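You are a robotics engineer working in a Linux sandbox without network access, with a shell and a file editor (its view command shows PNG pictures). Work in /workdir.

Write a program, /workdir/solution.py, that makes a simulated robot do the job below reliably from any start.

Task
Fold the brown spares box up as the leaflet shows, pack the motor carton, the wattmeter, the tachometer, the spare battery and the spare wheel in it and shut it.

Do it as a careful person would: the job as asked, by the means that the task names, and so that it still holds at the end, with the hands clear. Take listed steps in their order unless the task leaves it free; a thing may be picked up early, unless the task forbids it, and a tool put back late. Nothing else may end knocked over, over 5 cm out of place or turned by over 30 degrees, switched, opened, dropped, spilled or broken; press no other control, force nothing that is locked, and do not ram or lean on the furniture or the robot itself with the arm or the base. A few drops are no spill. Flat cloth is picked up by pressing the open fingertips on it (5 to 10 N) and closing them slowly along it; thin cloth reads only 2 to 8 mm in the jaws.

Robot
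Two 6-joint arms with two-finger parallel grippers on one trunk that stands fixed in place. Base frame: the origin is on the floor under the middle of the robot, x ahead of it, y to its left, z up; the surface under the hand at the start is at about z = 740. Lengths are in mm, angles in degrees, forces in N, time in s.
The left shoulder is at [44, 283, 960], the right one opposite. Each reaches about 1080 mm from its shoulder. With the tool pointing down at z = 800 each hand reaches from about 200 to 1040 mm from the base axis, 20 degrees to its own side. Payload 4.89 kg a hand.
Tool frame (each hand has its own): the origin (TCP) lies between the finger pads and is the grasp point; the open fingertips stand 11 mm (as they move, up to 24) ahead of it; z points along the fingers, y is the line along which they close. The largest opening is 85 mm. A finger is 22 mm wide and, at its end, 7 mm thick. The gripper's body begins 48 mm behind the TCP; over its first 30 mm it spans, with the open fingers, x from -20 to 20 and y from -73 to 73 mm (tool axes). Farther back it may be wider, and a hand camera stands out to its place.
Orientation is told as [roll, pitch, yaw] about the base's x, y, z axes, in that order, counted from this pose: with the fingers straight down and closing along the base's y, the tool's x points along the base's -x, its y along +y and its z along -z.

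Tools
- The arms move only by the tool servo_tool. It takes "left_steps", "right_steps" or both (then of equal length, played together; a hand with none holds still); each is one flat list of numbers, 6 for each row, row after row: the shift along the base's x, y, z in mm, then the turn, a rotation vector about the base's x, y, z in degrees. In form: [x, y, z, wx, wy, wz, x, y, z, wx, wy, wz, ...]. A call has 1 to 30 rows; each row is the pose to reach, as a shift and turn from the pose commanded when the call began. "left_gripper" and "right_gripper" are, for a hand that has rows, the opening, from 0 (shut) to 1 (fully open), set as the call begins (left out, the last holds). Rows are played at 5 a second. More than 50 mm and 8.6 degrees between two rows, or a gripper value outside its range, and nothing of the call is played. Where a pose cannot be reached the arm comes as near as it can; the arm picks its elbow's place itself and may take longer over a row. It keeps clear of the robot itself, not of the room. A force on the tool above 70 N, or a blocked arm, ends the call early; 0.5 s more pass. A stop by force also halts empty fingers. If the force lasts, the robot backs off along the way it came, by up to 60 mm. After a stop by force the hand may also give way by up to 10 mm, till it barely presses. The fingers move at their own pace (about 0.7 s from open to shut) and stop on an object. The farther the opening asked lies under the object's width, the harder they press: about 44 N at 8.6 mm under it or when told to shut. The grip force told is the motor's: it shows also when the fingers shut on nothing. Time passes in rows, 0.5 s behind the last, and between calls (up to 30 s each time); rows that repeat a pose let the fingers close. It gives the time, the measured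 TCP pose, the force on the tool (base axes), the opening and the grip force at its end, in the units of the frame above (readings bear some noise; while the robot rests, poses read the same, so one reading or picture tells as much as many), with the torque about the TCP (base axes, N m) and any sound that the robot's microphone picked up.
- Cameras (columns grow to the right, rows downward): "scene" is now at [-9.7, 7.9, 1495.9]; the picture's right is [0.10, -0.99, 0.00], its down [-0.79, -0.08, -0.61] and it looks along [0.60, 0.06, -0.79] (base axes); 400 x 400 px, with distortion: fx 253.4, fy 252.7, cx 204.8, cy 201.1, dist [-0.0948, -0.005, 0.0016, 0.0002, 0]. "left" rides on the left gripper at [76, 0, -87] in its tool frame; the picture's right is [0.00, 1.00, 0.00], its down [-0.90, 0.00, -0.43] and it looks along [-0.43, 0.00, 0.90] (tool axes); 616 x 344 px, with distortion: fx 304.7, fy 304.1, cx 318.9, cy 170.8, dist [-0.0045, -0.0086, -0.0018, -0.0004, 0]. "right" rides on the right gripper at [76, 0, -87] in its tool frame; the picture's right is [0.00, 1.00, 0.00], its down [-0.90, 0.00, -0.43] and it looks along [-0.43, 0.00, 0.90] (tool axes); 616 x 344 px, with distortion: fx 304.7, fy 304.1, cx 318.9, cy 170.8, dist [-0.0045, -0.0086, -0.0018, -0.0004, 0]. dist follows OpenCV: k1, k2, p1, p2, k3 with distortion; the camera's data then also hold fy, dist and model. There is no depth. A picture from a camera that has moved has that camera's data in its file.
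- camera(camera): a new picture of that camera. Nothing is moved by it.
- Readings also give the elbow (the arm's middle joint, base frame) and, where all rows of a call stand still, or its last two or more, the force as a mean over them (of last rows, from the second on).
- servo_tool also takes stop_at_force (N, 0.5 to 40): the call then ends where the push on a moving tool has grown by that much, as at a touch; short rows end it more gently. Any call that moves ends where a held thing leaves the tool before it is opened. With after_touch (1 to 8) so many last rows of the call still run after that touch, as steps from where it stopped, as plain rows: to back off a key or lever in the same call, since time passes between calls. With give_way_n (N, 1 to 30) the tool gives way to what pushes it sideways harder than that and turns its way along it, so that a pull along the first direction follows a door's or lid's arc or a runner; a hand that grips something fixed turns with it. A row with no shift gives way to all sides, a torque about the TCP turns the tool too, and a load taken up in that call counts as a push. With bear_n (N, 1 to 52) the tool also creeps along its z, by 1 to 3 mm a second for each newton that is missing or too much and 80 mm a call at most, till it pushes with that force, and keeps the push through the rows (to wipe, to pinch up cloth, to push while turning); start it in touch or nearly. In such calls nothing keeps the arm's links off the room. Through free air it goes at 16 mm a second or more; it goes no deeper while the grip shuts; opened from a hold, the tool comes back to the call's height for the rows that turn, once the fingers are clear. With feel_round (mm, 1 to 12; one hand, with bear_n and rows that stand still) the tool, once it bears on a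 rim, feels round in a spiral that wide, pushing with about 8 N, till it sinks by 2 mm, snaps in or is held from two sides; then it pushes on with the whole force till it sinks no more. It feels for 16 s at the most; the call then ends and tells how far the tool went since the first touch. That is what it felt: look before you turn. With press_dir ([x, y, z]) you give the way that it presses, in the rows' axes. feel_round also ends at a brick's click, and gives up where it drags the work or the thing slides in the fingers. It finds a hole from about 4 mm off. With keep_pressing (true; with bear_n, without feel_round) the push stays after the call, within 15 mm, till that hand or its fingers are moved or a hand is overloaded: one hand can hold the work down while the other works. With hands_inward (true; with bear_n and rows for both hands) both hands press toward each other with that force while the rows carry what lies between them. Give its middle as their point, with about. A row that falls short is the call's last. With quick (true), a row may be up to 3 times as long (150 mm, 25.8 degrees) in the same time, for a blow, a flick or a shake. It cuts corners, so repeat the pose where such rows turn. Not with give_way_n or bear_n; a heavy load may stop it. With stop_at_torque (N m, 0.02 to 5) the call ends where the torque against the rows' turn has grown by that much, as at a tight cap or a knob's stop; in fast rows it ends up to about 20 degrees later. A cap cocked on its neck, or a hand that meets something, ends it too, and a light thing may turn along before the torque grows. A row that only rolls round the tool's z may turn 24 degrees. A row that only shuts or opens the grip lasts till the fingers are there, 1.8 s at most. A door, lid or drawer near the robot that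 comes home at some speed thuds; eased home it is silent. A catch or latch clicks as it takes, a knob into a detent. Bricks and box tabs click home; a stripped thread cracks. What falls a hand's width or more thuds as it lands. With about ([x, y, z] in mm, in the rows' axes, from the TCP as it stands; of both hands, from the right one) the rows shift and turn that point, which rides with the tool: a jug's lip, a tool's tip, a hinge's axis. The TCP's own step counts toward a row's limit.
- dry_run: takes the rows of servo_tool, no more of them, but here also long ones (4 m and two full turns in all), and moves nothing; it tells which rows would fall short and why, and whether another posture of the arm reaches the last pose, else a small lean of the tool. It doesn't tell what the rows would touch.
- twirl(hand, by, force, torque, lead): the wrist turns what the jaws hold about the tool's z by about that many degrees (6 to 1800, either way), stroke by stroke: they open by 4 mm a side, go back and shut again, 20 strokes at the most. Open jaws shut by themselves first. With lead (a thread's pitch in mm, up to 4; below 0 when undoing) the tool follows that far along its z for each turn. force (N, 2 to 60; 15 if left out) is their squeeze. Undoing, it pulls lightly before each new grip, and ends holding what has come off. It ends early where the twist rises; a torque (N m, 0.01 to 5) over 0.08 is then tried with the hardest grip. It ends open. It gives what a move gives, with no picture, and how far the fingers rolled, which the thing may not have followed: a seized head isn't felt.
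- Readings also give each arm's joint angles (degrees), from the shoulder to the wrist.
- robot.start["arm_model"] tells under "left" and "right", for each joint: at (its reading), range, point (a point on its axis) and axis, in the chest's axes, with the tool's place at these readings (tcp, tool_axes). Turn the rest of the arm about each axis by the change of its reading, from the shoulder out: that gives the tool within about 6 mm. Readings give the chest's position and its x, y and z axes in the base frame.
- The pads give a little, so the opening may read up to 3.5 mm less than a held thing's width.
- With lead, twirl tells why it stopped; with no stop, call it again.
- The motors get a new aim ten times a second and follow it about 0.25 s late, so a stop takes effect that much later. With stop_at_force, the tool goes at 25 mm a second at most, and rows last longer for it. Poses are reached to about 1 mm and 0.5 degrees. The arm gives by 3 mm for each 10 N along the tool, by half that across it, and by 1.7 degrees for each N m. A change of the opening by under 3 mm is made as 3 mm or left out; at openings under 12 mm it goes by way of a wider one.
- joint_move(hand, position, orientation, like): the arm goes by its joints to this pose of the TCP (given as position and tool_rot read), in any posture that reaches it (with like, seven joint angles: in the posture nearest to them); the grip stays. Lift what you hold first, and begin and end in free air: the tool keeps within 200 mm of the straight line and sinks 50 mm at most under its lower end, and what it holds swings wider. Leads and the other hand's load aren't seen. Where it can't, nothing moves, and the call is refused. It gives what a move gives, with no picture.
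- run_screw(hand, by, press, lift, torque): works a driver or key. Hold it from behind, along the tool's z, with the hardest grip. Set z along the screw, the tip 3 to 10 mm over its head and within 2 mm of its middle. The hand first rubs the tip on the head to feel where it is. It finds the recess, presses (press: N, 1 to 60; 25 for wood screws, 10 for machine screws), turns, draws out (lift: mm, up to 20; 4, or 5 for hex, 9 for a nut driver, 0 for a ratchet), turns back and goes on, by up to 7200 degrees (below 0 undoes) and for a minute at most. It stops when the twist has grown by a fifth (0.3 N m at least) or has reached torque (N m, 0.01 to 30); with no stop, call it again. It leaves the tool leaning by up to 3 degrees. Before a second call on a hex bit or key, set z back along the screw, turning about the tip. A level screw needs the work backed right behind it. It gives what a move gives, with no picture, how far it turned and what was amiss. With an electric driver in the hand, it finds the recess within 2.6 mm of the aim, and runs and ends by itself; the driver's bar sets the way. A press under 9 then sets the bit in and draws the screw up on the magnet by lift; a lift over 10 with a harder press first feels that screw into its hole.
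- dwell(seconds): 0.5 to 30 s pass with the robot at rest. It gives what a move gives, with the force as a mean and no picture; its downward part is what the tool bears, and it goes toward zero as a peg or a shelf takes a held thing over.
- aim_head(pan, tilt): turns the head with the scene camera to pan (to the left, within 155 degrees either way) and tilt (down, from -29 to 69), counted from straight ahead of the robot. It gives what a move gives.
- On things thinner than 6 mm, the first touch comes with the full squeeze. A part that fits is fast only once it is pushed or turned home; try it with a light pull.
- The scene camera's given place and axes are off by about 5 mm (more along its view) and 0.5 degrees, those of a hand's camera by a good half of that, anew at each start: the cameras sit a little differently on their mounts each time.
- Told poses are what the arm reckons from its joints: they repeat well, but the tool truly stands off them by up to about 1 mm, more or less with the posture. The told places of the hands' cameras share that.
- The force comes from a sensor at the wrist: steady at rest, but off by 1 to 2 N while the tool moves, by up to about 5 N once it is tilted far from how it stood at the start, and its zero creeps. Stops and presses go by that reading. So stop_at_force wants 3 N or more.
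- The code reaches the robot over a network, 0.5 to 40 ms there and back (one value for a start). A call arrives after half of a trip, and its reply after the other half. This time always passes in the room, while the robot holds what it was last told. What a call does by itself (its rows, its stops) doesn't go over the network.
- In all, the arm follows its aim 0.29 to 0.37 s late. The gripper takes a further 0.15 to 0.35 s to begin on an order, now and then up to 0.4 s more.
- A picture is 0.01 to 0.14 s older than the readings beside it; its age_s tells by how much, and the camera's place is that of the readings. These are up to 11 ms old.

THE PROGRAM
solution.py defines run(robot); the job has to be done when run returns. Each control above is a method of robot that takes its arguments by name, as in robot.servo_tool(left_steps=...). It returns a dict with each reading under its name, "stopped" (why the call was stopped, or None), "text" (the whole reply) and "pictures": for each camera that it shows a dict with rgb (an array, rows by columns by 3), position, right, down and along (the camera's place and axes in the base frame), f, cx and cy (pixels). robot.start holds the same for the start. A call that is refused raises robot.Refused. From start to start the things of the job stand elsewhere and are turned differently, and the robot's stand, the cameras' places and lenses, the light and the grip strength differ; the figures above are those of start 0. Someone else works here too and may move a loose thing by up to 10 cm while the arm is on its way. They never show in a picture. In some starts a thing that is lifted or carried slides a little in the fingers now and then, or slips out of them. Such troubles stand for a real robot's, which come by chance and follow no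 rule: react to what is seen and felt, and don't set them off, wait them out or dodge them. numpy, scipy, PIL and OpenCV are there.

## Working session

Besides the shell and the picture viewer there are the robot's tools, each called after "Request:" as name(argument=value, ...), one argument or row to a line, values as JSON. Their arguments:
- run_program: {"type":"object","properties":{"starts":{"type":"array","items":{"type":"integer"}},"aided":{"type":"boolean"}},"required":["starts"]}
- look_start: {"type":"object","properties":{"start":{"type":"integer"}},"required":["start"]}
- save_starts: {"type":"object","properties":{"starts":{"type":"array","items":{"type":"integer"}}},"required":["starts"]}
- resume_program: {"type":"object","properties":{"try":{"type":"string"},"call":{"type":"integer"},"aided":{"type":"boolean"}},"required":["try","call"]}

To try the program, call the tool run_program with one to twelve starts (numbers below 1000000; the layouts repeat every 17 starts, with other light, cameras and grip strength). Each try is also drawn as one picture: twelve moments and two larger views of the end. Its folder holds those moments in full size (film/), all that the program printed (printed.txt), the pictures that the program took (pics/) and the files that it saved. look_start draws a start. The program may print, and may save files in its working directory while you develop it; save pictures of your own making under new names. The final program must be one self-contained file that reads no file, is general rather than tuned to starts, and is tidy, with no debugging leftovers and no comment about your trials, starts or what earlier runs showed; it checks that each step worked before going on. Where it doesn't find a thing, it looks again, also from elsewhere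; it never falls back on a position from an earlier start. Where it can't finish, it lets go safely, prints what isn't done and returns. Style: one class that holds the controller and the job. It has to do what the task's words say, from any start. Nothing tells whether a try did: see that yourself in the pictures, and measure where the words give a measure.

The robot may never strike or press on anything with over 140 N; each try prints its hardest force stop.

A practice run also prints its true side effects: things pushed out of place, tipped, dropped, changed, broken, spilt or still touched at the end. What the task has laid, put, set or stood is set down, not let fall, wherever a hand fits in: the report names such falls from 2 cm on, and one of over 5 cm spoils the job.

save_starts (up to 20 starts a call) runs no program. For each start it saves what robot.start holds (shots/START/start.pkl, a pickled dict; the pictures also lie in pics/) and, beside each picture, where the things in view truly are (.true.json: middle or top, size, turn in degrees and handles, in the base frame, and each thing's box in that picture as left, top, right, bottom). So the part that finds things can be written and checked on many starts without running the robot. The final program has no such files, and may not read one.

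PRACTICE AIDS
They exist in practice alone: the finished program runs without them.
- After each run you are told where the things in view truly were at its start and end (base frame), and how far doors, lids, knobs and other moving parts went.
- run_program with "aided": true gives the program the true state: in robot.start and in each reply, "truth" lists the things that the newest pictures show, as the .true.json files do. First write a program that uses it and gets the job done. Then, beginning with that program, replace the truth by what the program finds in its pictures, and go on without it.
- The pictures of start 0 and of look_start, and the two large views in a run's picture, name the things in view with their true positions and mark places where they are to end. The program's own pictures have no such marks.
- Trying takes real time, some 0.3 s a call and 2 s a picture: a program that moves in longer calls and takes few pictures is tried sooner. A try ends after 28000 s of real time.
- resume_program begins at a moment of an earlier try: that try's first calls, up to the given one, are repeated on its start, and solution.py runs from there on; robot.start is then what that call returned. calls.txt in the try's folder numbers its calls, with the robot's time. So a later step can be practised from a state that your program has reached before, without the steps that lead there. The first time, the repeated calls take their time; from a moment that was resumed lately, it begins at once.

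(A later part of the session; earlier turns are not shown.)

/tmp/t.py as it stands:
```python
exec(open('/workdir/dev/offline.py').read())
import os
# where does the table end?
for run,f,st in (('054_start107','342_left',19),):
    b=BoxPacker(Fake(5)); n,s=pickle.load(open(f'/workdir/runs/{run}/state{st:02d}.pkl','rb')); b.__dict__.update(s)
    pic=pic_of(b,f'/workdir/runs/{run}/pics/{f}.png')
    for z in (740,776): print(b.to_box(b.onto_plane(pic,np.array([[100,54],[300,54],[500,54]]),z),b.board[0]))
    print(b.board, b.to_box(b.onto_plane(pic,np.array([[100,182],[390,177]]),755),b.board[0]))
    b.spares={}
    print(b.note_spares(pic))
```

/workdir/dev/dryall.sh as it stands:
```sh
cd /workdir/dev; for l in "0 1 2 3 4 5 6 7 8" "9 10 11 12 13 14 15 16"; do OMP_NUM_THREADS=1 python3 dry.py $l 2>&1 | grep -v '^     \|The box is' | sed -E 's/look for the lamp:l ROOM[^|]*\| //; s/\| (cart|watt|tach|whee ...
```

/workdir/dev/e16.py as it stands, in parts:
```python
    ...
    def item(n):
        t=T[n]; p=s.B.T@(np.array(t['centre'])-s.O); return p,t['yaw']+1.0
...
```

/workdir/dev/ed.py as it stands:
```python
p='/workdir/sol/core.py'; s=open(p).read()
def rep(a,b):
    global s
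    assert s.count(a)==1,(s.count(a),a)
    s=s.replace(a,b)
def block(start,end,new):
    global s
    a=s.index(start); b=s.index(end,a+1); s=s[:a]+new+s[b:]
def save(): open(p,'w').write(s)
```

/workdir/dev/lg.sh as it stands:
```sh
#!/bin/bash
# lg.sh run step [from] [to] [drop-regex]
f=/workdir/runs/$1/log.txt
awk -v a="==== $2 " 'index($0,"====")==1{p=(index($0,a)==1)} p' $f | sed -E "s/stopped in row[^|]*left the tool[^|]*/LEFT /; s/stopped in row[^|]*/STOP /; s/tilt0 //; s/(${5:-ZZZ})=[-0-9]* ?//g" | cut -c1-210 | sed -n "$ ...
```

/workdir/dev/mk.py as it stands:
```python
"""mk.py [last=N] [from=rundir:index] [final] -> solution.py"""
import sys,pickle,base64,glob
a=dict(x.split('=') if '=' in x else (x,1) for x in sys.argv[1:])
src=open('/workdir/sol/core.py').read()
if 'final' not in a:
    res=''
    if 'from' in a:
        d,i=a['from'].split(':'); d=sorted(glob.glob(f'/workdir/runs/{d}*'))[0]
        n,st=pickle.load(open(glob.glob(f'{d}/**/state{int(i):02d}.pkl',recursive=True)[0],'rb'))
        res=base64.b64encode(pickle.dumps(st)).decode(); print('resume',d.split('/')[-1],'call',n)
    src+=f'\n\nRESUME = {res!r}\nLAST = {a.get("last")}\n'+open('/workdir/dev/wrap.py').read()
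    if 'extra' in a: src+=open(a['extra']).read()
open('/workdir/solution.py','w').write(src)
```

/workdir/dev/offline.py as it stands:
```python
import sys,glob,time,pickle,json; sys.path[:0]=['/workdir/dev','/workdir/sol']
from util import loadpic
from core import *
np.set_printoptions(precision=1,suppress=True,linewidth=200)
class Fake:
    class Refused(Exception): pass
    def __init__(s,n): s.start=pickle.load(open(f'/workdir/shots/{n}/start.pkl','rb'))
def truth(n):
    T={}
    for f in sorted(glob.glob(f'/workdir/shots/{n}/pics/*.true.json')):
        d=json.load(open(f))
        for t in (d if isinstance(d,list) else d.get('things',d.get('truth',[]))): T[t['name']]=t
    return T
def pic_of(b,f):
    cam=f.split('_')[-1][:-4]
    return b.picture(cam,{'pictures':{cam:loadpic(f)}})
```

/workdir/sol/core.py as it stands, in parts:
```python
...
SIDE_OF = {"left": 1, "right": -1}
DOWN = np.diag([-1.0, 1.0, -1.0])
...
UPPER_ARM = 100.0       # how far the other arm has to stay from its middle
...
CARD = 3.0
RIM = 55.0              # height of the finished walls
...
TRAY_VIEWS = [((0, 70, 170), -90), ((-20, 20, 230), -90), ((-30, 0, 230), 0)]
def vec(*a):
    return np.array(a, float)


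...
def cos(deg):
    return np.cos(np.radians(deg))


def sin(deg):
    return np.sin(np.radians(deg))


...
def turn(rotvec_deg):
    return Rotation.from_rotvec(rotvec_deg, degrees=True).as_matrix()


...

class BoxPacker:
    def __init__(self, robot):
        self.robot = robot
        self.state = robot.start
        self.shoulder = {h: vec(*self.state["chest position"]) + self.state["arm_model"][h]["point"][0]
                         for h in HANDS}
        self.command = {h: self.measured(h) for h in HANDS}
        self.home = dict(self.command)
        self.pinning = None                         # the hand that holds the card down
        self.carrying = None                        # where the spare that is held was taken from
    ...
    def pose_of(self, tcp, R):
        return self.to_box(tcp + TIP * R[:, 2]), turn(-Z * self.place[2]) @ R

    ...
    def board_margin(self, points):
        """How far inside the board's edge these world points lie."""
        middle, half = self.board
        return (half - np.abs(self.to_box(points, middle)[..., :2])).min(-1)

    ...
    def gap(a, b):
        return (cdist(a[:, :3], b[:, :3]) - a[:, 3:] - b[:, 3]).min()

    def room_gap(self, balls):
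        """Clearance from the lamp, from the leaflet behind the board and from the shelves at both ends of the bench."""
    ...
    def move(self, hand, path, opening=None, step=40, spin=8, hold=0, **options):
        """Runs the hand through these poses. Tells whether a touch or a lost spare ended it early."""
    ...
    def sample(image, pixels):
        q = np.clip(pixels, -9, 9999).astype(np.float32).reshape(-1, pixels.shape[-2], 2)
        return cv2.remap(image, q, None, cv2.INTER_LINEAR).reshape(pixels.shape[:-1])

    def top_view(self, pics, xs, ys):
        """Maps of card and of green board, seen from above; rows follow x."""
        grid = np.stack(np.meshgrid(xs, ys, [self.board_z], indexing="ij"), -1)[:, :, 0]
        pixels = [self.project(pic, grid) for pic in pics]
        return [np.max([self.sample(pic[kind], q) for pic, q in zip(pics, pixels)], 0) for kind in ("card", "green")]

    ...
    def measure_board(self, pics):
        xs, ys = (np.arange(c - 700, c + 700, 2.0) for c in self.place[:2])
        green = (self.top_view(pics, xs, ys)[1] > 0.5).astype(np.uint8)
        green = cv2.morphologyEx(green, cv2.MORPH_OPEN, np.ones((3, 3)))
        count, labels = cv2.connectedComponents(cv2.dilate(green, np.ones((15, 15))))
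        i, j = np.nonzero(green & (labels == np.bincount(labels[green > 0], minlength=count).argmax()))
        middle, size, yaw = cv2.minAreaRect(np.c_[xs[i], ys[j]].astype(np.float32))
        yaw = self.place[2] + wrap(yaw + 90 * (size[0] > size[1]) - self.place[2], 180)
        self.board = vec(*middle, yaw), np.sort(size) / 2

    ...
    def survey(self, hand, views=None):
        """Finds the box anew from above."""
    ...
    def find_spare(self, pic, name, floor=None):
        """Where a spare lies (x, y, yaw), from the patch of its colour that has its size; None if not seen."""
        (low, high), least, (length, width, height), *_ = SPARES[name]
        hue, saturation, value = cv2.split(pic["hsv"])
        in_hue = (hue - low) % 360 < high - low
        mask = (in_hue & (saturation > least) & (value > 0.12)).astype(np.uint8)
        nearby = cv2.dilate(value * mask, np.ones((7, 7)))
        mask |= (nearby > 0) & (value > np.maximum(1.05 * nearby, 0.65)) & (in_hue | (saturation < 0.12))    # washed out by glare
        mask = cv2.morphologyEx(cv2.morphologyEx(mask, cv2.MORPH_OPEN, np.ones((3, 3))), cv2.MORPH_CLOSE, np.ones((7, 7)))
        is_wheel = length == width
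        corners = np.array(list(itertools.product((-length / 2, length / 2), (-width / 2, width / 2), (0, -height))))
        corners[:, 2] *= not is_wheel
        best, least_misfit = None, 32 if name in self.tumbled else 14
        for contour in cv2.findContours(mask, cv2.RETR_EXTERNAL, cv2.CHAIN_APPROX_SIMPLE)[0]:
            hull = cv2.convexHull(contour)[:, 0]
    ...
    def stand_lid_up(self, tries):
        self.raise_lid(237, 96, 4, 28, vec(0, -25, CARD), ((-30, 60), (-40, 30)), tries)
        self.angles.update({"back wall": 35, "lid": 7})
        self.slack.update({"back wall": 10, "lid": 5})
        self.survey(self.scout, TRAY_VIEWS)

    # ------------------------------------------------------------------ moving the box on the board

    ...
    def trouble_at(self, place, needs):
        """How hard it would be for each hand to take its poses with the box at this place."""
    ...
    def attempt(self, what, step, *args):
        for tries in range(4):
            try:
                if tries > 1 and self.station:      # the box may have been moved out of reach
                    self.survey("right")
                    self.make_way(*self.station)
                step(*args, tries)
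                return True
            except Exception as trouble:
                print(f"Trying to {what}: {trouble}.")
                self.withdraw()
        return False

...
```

```bash
cd /workdir; dev/lg.sh 055_start130 20 1 70 'FW|IW|LFE|LLW|L|LF|RLW|WT|BW|RFE|RS|LS|RBE|LBE'
```

```text
==== 20 pack the wattmeter (call 309)
    GRASP [111.9 332.3  85. ] [-98.8   0.   -0. ] room 36
310 702.3 hover_over     L tip[111.9 332.   85.2] F[ 0.2  0.8 -0.1] o84.8 | err[-1.8  1.6  0.4] 
311 PIC left
    SPARES watt[112.3 333.3]e[-1.3  2.8 -0.4] tach[ 23.9 346.8]e[-0.8  2.7 -0.4] whee[ 21.5 247.4]e[  2.1   2.2 -26.1]
    GRASP [112.3 333.3   4. ] [-98.8   0.   -0. ] room 31
312 704.5 pick_spare     L tip[112.  332.9  80. ] F[ 0.4  0.8 -0.2] o61.9 | err[-1.8  1.6  0.4] 
313 705.9 pick_spare     L tip[112.3 334.   31. ] F[ 0.3  1.5 -0.2] o61.9 | err[-1.8  1.6  0.4] 
314 707.7 pick_spare     L tip[112.8 334.3   4.2] F[ 0.9 -0.1  0.5] o61.9 | err[-1.8  1.6  0.4] 
315 710.6 pick_spare     L tip[112.8 334.3   3.7] F[ 1.  -0.1  0.9] o0.0 | err[-1.8  1.6  0.4] 
316 712.6 pick_spare     L tip[112.8 334.3   3.7] F[1.  0.  0.7] o52.0 | err[-1.8  1.6  0.4] 
!!!! RuntimeError('the wattmeter was not gripped squarely')
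317 714.0 lift_clear     L tip[112.9 334.1 110.2] F[ 0.1  0.8 -0.4] o52.0 | err[-1.8  1.6  0.4] 
318 715.0 lift_clear     R tip[  -2.1 -354.4  110.3] F[ 0.3  0.7 -0.1] o60.3 | err[-1.8  1.6  0.4] 
    GRASP [112.3 333.3  85. ] [-98.8   0.   -0. ] room 36
319 717.4 hover_over     L tip[111.8 333.   84.9] F[ 1.   1.3 -0.4] o85.3 | err[-1.8  1.6  0.4] 
320 PIC left
    SPARES watt[174.3 310.2]e[-1.3  2.  -0.1] tach[ 23.9 347.2]e[-0.8  3.  -0.3] whee[ 20.8 247.6]e[  1.4   2.3 -25.6]
    GRASP [175.1 310.   87.3] [78.6 -1.  -4.9] room 12
322 724.1 hover_over     L tip[175.8 310.3  87.7] F[ 0.6  0.4 -0.3] o85.3 | err[-1.8  1.6  0.4] 
323 PIC left
    SPARES watt[177.2 305.6]e[ 2.2 -2.1 -0.1]
    GRASP [178.  305.4   6.3] [78.5 -1.  -4.9] room 9
324 726.3 pick_spare     L tip[177.4 305.8  79.4] F[ 0.2  1.4 -0.4] o61.9 | err[-1.8  1.6  0.4] 
325 727.7 pick_spare     L tip[178.4 305.7  33.2] F[ 0.3  1.2 -0.1] o61.9 | err[-1.8  1.6  0.4] 
326 729.5 pick_spare     L tip[178.  305.7   6.6] F[1.2 1.  0. ] o61.9 | err[-1.8  1.6  0.4] 
327 731.8 pick_spare     L tip[177.9 305.5   6.7] F[ 0.2  1.1 -0.1] o42.9 | err[-1.8  1.6  0.4] 
328 733.2 carry          L tip[162.1 264.3  83.7] F[ 0.3  1.1 -0.7] o16.1 LEFT | err[-1.8  1.6  0.4] 
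!!!! RuntimeError('the wattmeter slipped from the fingers')
329 734.2 lift_clear     L tip[162.5 264.2 110. ] F[ 1.   1.2 -1.2] o0.0 | err[-1.8  1.6  0.4] 
330 739.1 picture_from   R tip[-60.1 -89.7 220.4] F[ 0.2 -0.4  0. ] o85.3 | err[-1.8  1.6  0.4] 
331 PIC right
    FIT [682.6   1.3   9.5] (232, 0) NBE=83 FBE=81 NW=98 F=69 | err[-2.4  0.3  0.5] 
332 745.4 picture_from   L tip[ 92.8 238.2 220. ] F[ 1.2  0.9 -0.5] o85.3 | err[-2.4  0.3  0.5] 
333 PIC left
    SPARES cart[-29.2  27.2]e[ 7.4 -2.7  0.7] batt[169.1 225.8]e[-0.8  1.8  0.9] whee[ 19.7 249.7]e[ -1.    2.8 -81.4]
334 747.9 picture_from   L tip[ -0.3  80.8 220. ] F[-0.   0.5 -0.2] o85.3 | err[-2.4  0.3  0.5] 
335 PIC left
    SPARES cart[-37.4  31.2]e[-1.4 -0.1  0.6]
336 750.6 picture_from   L tip[202.3 221.7 219.8] F[ 0.4  0.4 -0.4] o85.3 | err[-2.4  0.3  0.5] 
337 PIC left
    SPARES cart[-37.9  29.7]e[-1.7 -1.7  0.9] batt[170.5 226.1]e[0.6 2.3 0.1] whee[ 21.1 249.6]e[  0.4   2.9 -81.6]
338 753.1 picture_from   L tip[ 15.2 321.7 219.4] F[1.  0.6 0.1] o85.3 | err[-2.4  0.3  0.5] 
339 PIC left
    SPARES watt[182.8 307.9]e[-1.8  2.   0.9] tach[ 24.7 348. ]e[-1.3  2.5 -0.3] batt[169.4 225.7]e[-0.5  1.7  0.2] whee[ 20.1 249.7]e[-0.7  2.9  8.6]
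    PLACE [682.6   1.3   9.5] by [0. 0.] on board [-55.9  49.8] 9 []
    GRASP [184.4 307.5  89.5] [77.5 -2.2 -9.8] room 14
341 761.0 hover_over     L tip[184.3 307.7  90. ] F[-0.3  0.8 -0.5] o85.3 | err[-2.4  0.3  0.5] 
342 PIC left
    SPARES watt[185.7 303.7]e[ 1.8 -1.7  0.4]
    GRASP [187.2 303.3   8.5] [76.9 -2.3 -9.7] room 18
343 763.2 pick_spare     L tip[186.9 303.3  79.8] F[-0.1  1.   0.2] o62.4 | err[-2.4  0.3  0.5] 
344 764.4 pick_spare     L tip[188.1 303.3  36.3] F[ 0.6  0.6 -0.3] o62.4 | err[-2.4  0.3  0.5] 
345 766.3 pick_spare     L tip[187.8 303.6   8.9] F[ 0.   0.  -0.3] o62.4 | err[-2.4  0.3  0.5] 
346 768.5 pick_spare     L tip[187.8 303.6   9. ] F[-0.2  1.  -0.5] o43.2 | err[-2.4  0.3  0.5] 
347 770.6 make_room      R tip[ -60.4 -260.6  169.2] F[ 0.  -0.5  0.1] o85.3 | err[-2.4  0.3  0.5] 
349 777.5 carry          L tip[ 35.5 -48.6  95.1] F[ 0.4  1.2 -0.7] o43.2 | err[-2.4  0.3  0.5] 
350 PIC left
    FIT [682.1   1.4   9.4] (16, 0) NBE=84 FBE=81 NW=98 F=69 | err[-2.9  0.4  0.4] 
351 779.2 carry          L tip[ 34.9 -49.8  94.9] F[ 1.3  0.9 -0.5] o43.2 | err[-2.9  0.4  0.4] 
352 782.6 lower          L tip[ 34.9 -48.7  26. ] F[ 0.1 -0.2 -0.8] o43.2 | err[-2.9  0.4  0.4] 
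353 784.5 lower          L tip[ 35.3 -49.   15.3] F[-0.   0.9  0.5] o43.2 STOP | err[-2.9  0.4  0.4] 
354 785.7 lower          L tip[ 35.4 -49.1  15.1] F[0.8 0.8 1. ] o43.2 STOP | err[-2.9  0.4  0.4] 
355 787.5 let_go         L tip[ 35.3 -49.1  15.1] F[0.4 0.8 0.2] o49.9 | err[-2.9  0.4  0.4] 
356 788.7 let_go         L tip[ 35.2 -48.8  84.8] F[ 0.4  0.8 -0.4] o49.9 | err[-2.9  0.4  0.4] 
357 791.6 picture_from   L tip[ -0.8  70.3 169.9] F[ 0.4  0.5 -0.4] o85.3 | err[-2.9  0.4  0.4] 
358 PIC left
    FIT [682.9   2.5   9.5] (108, 0) NBE=84 FBE=81 NW=97 F=69 | err[-2.1  1.5  0.5] 
    SPARES cart[-38.2  30.7]e[-1.9  0.5  0.2] watt[ 34.3 -48.9]e[-1.3  0.9 -0.9]
```

```bash
cd /workdir && cat runs/049_*/printed.txt runs/05*/printed.txt | grep -v "^t=" | sort | uniq -c | sort -rn | head -40; awk 'length>120{print FILENAME":"FNR": "length}' sol/core.py | wc -l; awk 'length>120{print FNR": "$0}' sol/core.py; python3 -m pyflakes sol/core.py 2>&1 | head; python3 - <<'E'
import re
s=open('/workdir/sol/core.py').read()
for n in re.findall(r'def (\w+)',s)+re.findall(r'^([A-Z_]+) =',s,re.M):
    c=len(re.findall(r'\b'+n+r'\b',s))
    if c<2: print('unused',n)
E
```

```text
     23 The box is folded, packed and shut.
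      4 Trying to fold the near back ear: there is no room to hold the card down.
      3 Trying to pack the motor carton: the motor carton is not to be seen.
      2 Trying to pack the spare battery: the spare battery was not gripped squarely.
      2 Trying to pack the motor carton: dropped on purpose.
      2 Trying to fold the flap: the left hand fell short of its goal.
      1 Trying to pack the wattmeter: the wattmeter was not gripped squarely.
      1 Trying to pack the wattmeter: the wattmeter slipped from the fingers.
      1 Trying to pack the wattmeter: the left hand was stopped in row 4 (left hand): the force on the tool passed its limit at 95 N (the readings are from after the stop); the commanded pose is now the measured one.
      1 Trying to pack the wattmeter: the left hand was stopped in row 4 (left hand): the force on the tool passed its limit at 74 N (the readings are from after the stop); the commanded pose is now the measured one.
      1 Trying to pack the wattmeter: the left hand was stopped in row 4 (left hand): the force on the tool passed its limit at 70 N (the readings are from after the stop); the commanded pose is now the measured one.
      1 Trying to pack the wattmeter: the left hand was stopped in row 11 (left hand): the force on the tool passed its limit at 70 N (the readings are from after the stop); the commanded pose is now the measured one.
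      1 Trying to pack the wattmeter: dropped on purpose.
      1 Trying to pack the tachometer: the tachometer was not gripped squarely.
      1 Trying to pack the spare wheel: dropped on purpose.
      1 Trying to pack the spare battery: the spare battery slipped from the fingers.
      1 Trying to pack the spare battery: dropped on purpose.
      1 Trying to make way for the walls: the tachometer was not gripped squarely.
      1 Trying to fold the near side: the near side does not stand.
      1 Trying to fold the flap: the right hand was stopped in row 10 (left hand): the force on the tool passed its limit at 93 N (the readings are from after the stop) (hand on the other arm); the commanded pose is now the measured one.
      1 Trying to fold the flap: the right hand was stopped in row 10 (left hand): the force on the tool passed its limit at 84 N (the readings are from after the stop) (hand on the other arm); the commanded pose is now the measured one.
      1 Trying to fold and lock the front wall: the box has moved.
      1 Not done: pack the wattmeter, pack the tachometer, spread the meters, pack the spare battery, pack the spare wheel, check the packing, shut the lid.
      1 Not done: pack the motor carton, pack the wattmeter, pack the tachometer, spread the meters, pack the spare battery, pack the spare wheel, check the packing, shut the lid.
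      1 Not done: fold the near back ear, fold the far back ear, fold and lock the front wall, make way for the lid, fold the back wall, lay the lid back, fold the near wing, fold the far wing, fold the flap, stand the lid up, pack the motor carton, pack the wattmeter, pack the tachometer, spread the meters, pack the spare battery, pack the spare wheel, check the packing, shut the lid.
      1 Not done: fold the flap, stand the lid up, pack the motor carton, pack the wattmeter, pack the tachometer, spread the meters, pack the spare battery, pack the spare wheel, check the packing, shut the lid.
17
233:         return ([wrist, joint, (joint + forearm) / 2] + [forearm + k * (elbow - forearm) for k in (0, 0.25, 0.5, 0.75, 1)]
271:         return (np.minimum.reduce([leaflet, left_shelves, right_shelf, right_wares, lamp]) - np.minimum(balls[:, 3], 80)).min()
380:             parks += [(back * distance + 170 * Z, DOWN) for distance in (300, 380, 460)] + [self.pose_of(*self.home[other])]
390:         for tilt, swing, twist in itertools.product((lean, 10, 30, 40, 50), range(-135, 136, 15), (0, 90, -90, 45, -45)):
409:             clear = min(self.gap(balls, work) - 6, self.gap(lifted, work[work[:, 3] >= UPPER_ARM]), self.gap(balls, box),
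497:             scores = cv2.matchTemplate(card * (1 - green) - green, shape / shape.sum() - ring / ring.sum(), cv2.TM_CCORR)
601:         bare = self.sample(pic["green"], pixels[:, None] - normals[:, None] * vec(inset, inset + 2)[:, None]).min(1) > 0.5
618:             scores = (self.sample(pic["card"], pixels - 6 * normals) * self.sample(pic["green"], pixels + 6 * normals)).sum(1)
624:         views = views or [(vec(-60, -55 + 35 * SIDE_OF[hand], 220), 0), (vec(0, 60, 220), -90), (vec(-30, -120, 300), 0)]
668:         mask |= (nearby > 0) & (value > np.maximum(1.05 * nearby, 0.65)) & (in_hue | (saturation < 0.12))    # washed out by glare
669:         mask = cv2.morphologyEx(cv2.morphologyEx(mask, cv2.MORPH_OPEN, np.ones((3, 3))), cv2.MORPH_CLOSE, np.ones((7, 7)))
764:         mask = cv2.morphologyEx((light > 0.9 * np.percentile(light, 99.9)).astype(np.uint8), cv2.MORPH_OPEN, np.ones((5, 5)))
828:         if height < -2 and self.board_margin(edge) > -12:       # it went down beside the board, so it steps onto its rim
829:             self.move(hand, [(tip - inward * out - down * Z, R) for inward, down in ((2, 7.5), (6, 7.5), (6, 9))], hold=1)
1123:         for cost, place in sorted(((self.trouble_at(place, needs), place) for place in places), key=lambda item: item[0]):
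1156:         tip = tips[np.argmax(np.minimum(free, 55) - np.maximum(strains, 0) + np.linalg.norm(spots[:, :2] - place[:2], axis=1) / 50)]
1403:         point = vec(0, -96.5, RIM) + V * (150 * cos(angle) - 1.5 * sin(angle)) + Z * (150 * sin(angle) + 1.5 * cos(angle))
python3.13: No module named pyflakes
unused __init__
```

```bash
cd /workdir && python3 - <<'E'
exec(open('/workdir/dev/ed.py').read())
rep("""        return ([wrist, joint, (joint + forearm) / 2] + [forearm + k * (elbow - forearm) for k in (0, 0.25, 0.5, 0.75, 1)]
                + [inward + elbow + k * (shoulder - elbow) for k in (0, 0.25, 0.5, 0.75, 1)]), strain
""","""        shares = np.linspace(0, 1, 5)
        return ([wrist, joint, (joint + forearm) / 2] + [forearm + k * (elbow - forearm) for k in shares]
                + [inward + elbow + k * (shoulder - elbow) for k in shares]), strain
""")
rep("""        return (np.minimum.reduce([leaflet, left_shelves, right_shelf, right_wares, lamp]) - np.minimum(balls[:, 3], 80)).min()
""","""        nearest = np.minimum.reduce([leaflet, left_shelves, right_shelf, right_wares, lamp])
        return (nearest - np.minimum(balls[:, 3], 80)).min()
""")
rep("""            parks += [(back * distance + 170 * Z, DOWN) for distance in (300, 380, 460)] + [self.pose_of(*self.home[other])]
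""","""            parks += [(back * distance + 170 * Z, DOWN) for distance in (300, 380, 460)]
            parks += [self.pose_of(*self.home[other])]
""")
rep("""        for tilt, swing, twist in itertools.product((lean, 10, 30, 40, 50), range(-135, 136, 15), (0, 90, -90, 45, -45)):
""","""        tilts, swings, twists = (lean, 10, 30, 40, 50), range(-135, 136, 15), (0, 90, -90, 45, -45)
        for tilt, swing, twist in itertools.product(tilts, swings, twists):
""")
rep("""            clear = min(self.gap(balls, work) - 6, self.gap(lifted, work[work[:, 3] >= UPPER_ARM]), self.gap(balls, box),
                        self.room_gap(balls), (high[:, 2] - high[:, 3]).min() - spot[2] - 4)
""","""            clear = min(self.gap(balls, work) - 6, self.gap(lifted, work[work[:, 3] >= UPPER_ARM]),
                        self.gap(balls, box), self.room_gap(balls), (high[:, 2] - high[:, 3]).min() - spot[2] - 4)
""")
rep("""            scores = cv2.matchTemplate(card * (1 - green) - green, shape / shape.sum() - ring / ring.sum(), cv2.TM_CCORR)
""","""            template = shape / shape.sum() - ring / ring.sum()
            scores = cv2.matchTemplate(card * (1 - green) - green, template, cv2.TM_CCORR)
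""")
rep("""        bare = self.sample(pic["green"], pixels[:, None] - normals[:, None] * vec(inset, inset + 2)[:, None]).min(1) > 0.5
""","""        inside = pixels[:, None] - normals[:, None] * vec(inset, inset + 2)[:, None]
        bare = self.sample(pic["green"], inside).min(1) > 0.5
""")
rep("""            scores = (self.sample(pic["card"], pixels - 6 * normals) * self.sample(pic["green"], pixels + 6 * normals)).sum(1)
""","""            inside, outside = pixels - 6 * normals, pixels + 6 * normals
            scores = (self.sample(pic["card"], inside) * self.sample(pic["green"], outside)).sum(1)
""")
rep("""        views = views or [(vec(-60, -55 + 35 * SIDE_OF[hand], 220), 0), (vec(0, 60, 220), -90), (vec(-30, -120, 300), 0)]
""","""        views = views or [((-60, -55 + 35 * SIDE_OF[hand], 220), 0), ((0, 60, 220), -90), ((-30, -120, 300), 0)]
""")
rep("""        mask |= (nearby > 0) & (value > np.maximum(1.05 * nearby, 0.65)) & (in_hue | (saturation < 0.12))    # washed out by glare
        mask = cv2.morphologyEx(cv2.morphologyEx(mask, cv2.MORPH_OPEN, np.ones((3, 3))), cv2.MORPH_CLOSE, np.ones((7, 7)))
""","""        glare = (nearby > 0) & (value > np.maximum(1.05 * nearby, 0.65)) & (in_hue | (saturation < 0.12))
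        mask = cv2.morphologyEx(without_specks(mask | glare, 3), cv2.MORPH_CLOSE, np.ones((7, 7)))
""")
rep("""        mask = cv2.morphologyEx((light > 0.9 * np.percentile(light, 99.9)).astype(np.uint8), cv2.MORPH_OPEN, np.ones((5, 5)))
""","""        mask = without_specks(light > 0.9 * np.percentile(light, 99.9), 5)
""")
rep("""        green = (self.top_view(pics, xs, ys)[1] > 0.5).astype(np.uint8)
        green = cv2.morphologyEx(green, cv2.MORPH_OPEN, np.ones((3, 3)))
""","""        green = without_specks(self.top_view(pics, xs, ys)[1] > 0.5, 3)
""")
rep("""        mask = (in_hue & (saturation > least) & (value > 0.12)).astype(np.uint8)
""","""        mask = in_hue & (saturation > least) & (value > 0.12)
""")
rep("""class BoxPacker:
    def __init__""","""def without_specks(mask, size):
    return cv2.morphologyEx(mask.astype(np.uint8), cv2.MORPH_OPEN, np.ones((size, size)))


class BoxPacker:
    \"\"\"Drives both arms through the job, and keeps track of the box, the spares and the bench.\"\"\"

    def __init__""")
rep("""        if height < -2 and self.board_margin(edge) > -12:       # it went down beside the board, so it steps onto its rim
            self.move(hand, [(tip - inward * out - down * Z, R) for inward, down in ((2, 7.5), (6, 7.5), (6, 9))], hold=1)
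""","""        if height < -2 and self.board_margin(edge) > -12:       # it went down beside the board: step onto its rim
            steps = (2, 7.5), (6, 7.5), (6, 9)
            self.move(hand, [(tip - inward * out - down * Z, R) for inward, down in steps], hold=1)
""")
rep("""        for cost, place in sorted(((self.trouble_at(place, needs), place) for place in places), key=lambda item: item[0]):
""","""        costs = [self.trouble_at(place, needs) for place in places]
        for cost, place in sorted(zip(costs, places), key=lambda item: item[0]):
""")
rep("""        tip = tips[np.argmax(np.minimum(free, 55) - np.maximum(strains, 0) + np.linalg.norm(spots[:, :2] - place[:2], axis=1) / 50)]
""","""        away = np.linalg.norm(spots[:, :2] - place[:2], axis=1)
        tip = tips[np.argmax(np.minimum(free, 55) - np.maximum(strains, 0) + away / 50)]
""")
rep("""        point = vec(0, -96.5, RIM) + V * (150 * cos(angle) - 1.5 * sin(angle)) + Z * (150 * sin(angle) + 1.5 * cos(angle))
""","""        point = vec(0, -96.5, RIM) + turn(U * angle) @ vec(0, 150, CARD / 2)
""")
rep("for tries in range(4):","for tries in range(5):")
rep("""            self.survey(self.scout, TRAY_VIEWS)

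        arc = [self.under_lid""","""            self.survey(self.scout, TRAY_VIEWS)
        arc = [self.under_lid""")
save()
E
awk 'length>120{print FNR": "$0}' sol/core.py; grep -n "def survey" -A16 sol/core.py; bash dev/dryall.sh | cut -c1-200 | head -20; python3 /tmp/t.py | tail -1
```

```text
634:    def survey(self, hand, views=None):
635-        """Finds the box anew from above."""
636-        views = views or [((-60, -55 + 35 * SIDE_OF[hand], 220), 0), ((0, 60, 220), -90), ((-30, -120, 300), 0)]
637-        place, angles = self.place, self.angles
638-        for view in views:
639-            pic = self.picture_from(hand, *view)
640-            for wide in (False, True):
641-                if wide:
642-                    self.search_box(pic)
643-                self.fit_box([pic], 10)
644-                if self.borne_out(pic):
645-                    return pic
646-                self.place, self.angles = place, angles
647-        raise RuntimeError("the box is not to be seen as it should be")
648-
649-    def confirm(self, hand):
650-        """A last close look before a touch: takes up a small creep and tells a larger move."""
0 | | stay | way1 | pack the spare battery:l ROOM -7 ball 17 [237. 245. 260.] | shut the lid: something keeps the lid from going down
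1 | | stay | way1 | shut the lid: something keeps the lid from going down
2 | | to[-55. -59.]+0 | stay | way-1 | to[-55.  46.]+0 | shut the lid: something keeps the lid from going down
3 | | stay | way-1 | to[-19.  61.]+0 | shut the lid: something keeps the lid from going down
4 | | to[-31.  16.]+0 | way1 | to[-55.  31.]+0 | shut the lid: something keeps the lid from going down
5 | | to[-7. 16.]+0 | stay | way1 | to[-7. 76.]+0 | shut the lid: something keeps the lid from going down
6 | | to[-55.  16.]+0 | stay | way1 | to[-55.  76.]+0 | shut the lid: something keeps the lid from going down
7 | | to[-55. -14.]+0 | stay | way-1 | to[-55.  61.]+0 | shut the lid: something keeps the lid from going down
8 | | stay | way1 | shut the lid: something keeps the lid from going down
9 | | to[-55. -29.]+0 | way-1 | to[-55.  16.]+0 | shut the lid: something keeps the lid from going down
10 | | to[ 5. 31.]+0 | way1 | stay | shut the lid: something keeps the lid from going down
11 | | to[-55. -59.]+0 | stay | way-1 | to[-55.  61.]+0 | shut the lid: something keeps the lid from going down
12 | | to[-19.   1.]+0 | way-1 | to[-19.  31.]+0 | shut the lid: something keeps the lid from going down
13 | | to[-55. -59.]+0 | stay | way-1 | to[-55.  61.]+0 | shut the lid: something keeps the lid from going down
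14 | | stay | way1 | shut the lid: something keeps the lid from going down
15 | | to[-19. -14.]+0 | way-1 | to[-31.  31.]+0 | shut the lid: something keeps the lid from going down
16 | | to[-115.  181.]+27 | aside[ 111. -401.] | aside[   1. -401.] | aside[ -99. -401.] | way-1 | to[-115.  211.]+27 | shut the lid: something keeps the lid from going down
{'motor carton': array([770.7, 410.2,  89.1])}
```

```bash
cd /workdir && cp sol/core.py sol/core_056.py && python3 dev/mk.py
```

```text
(no output)
```

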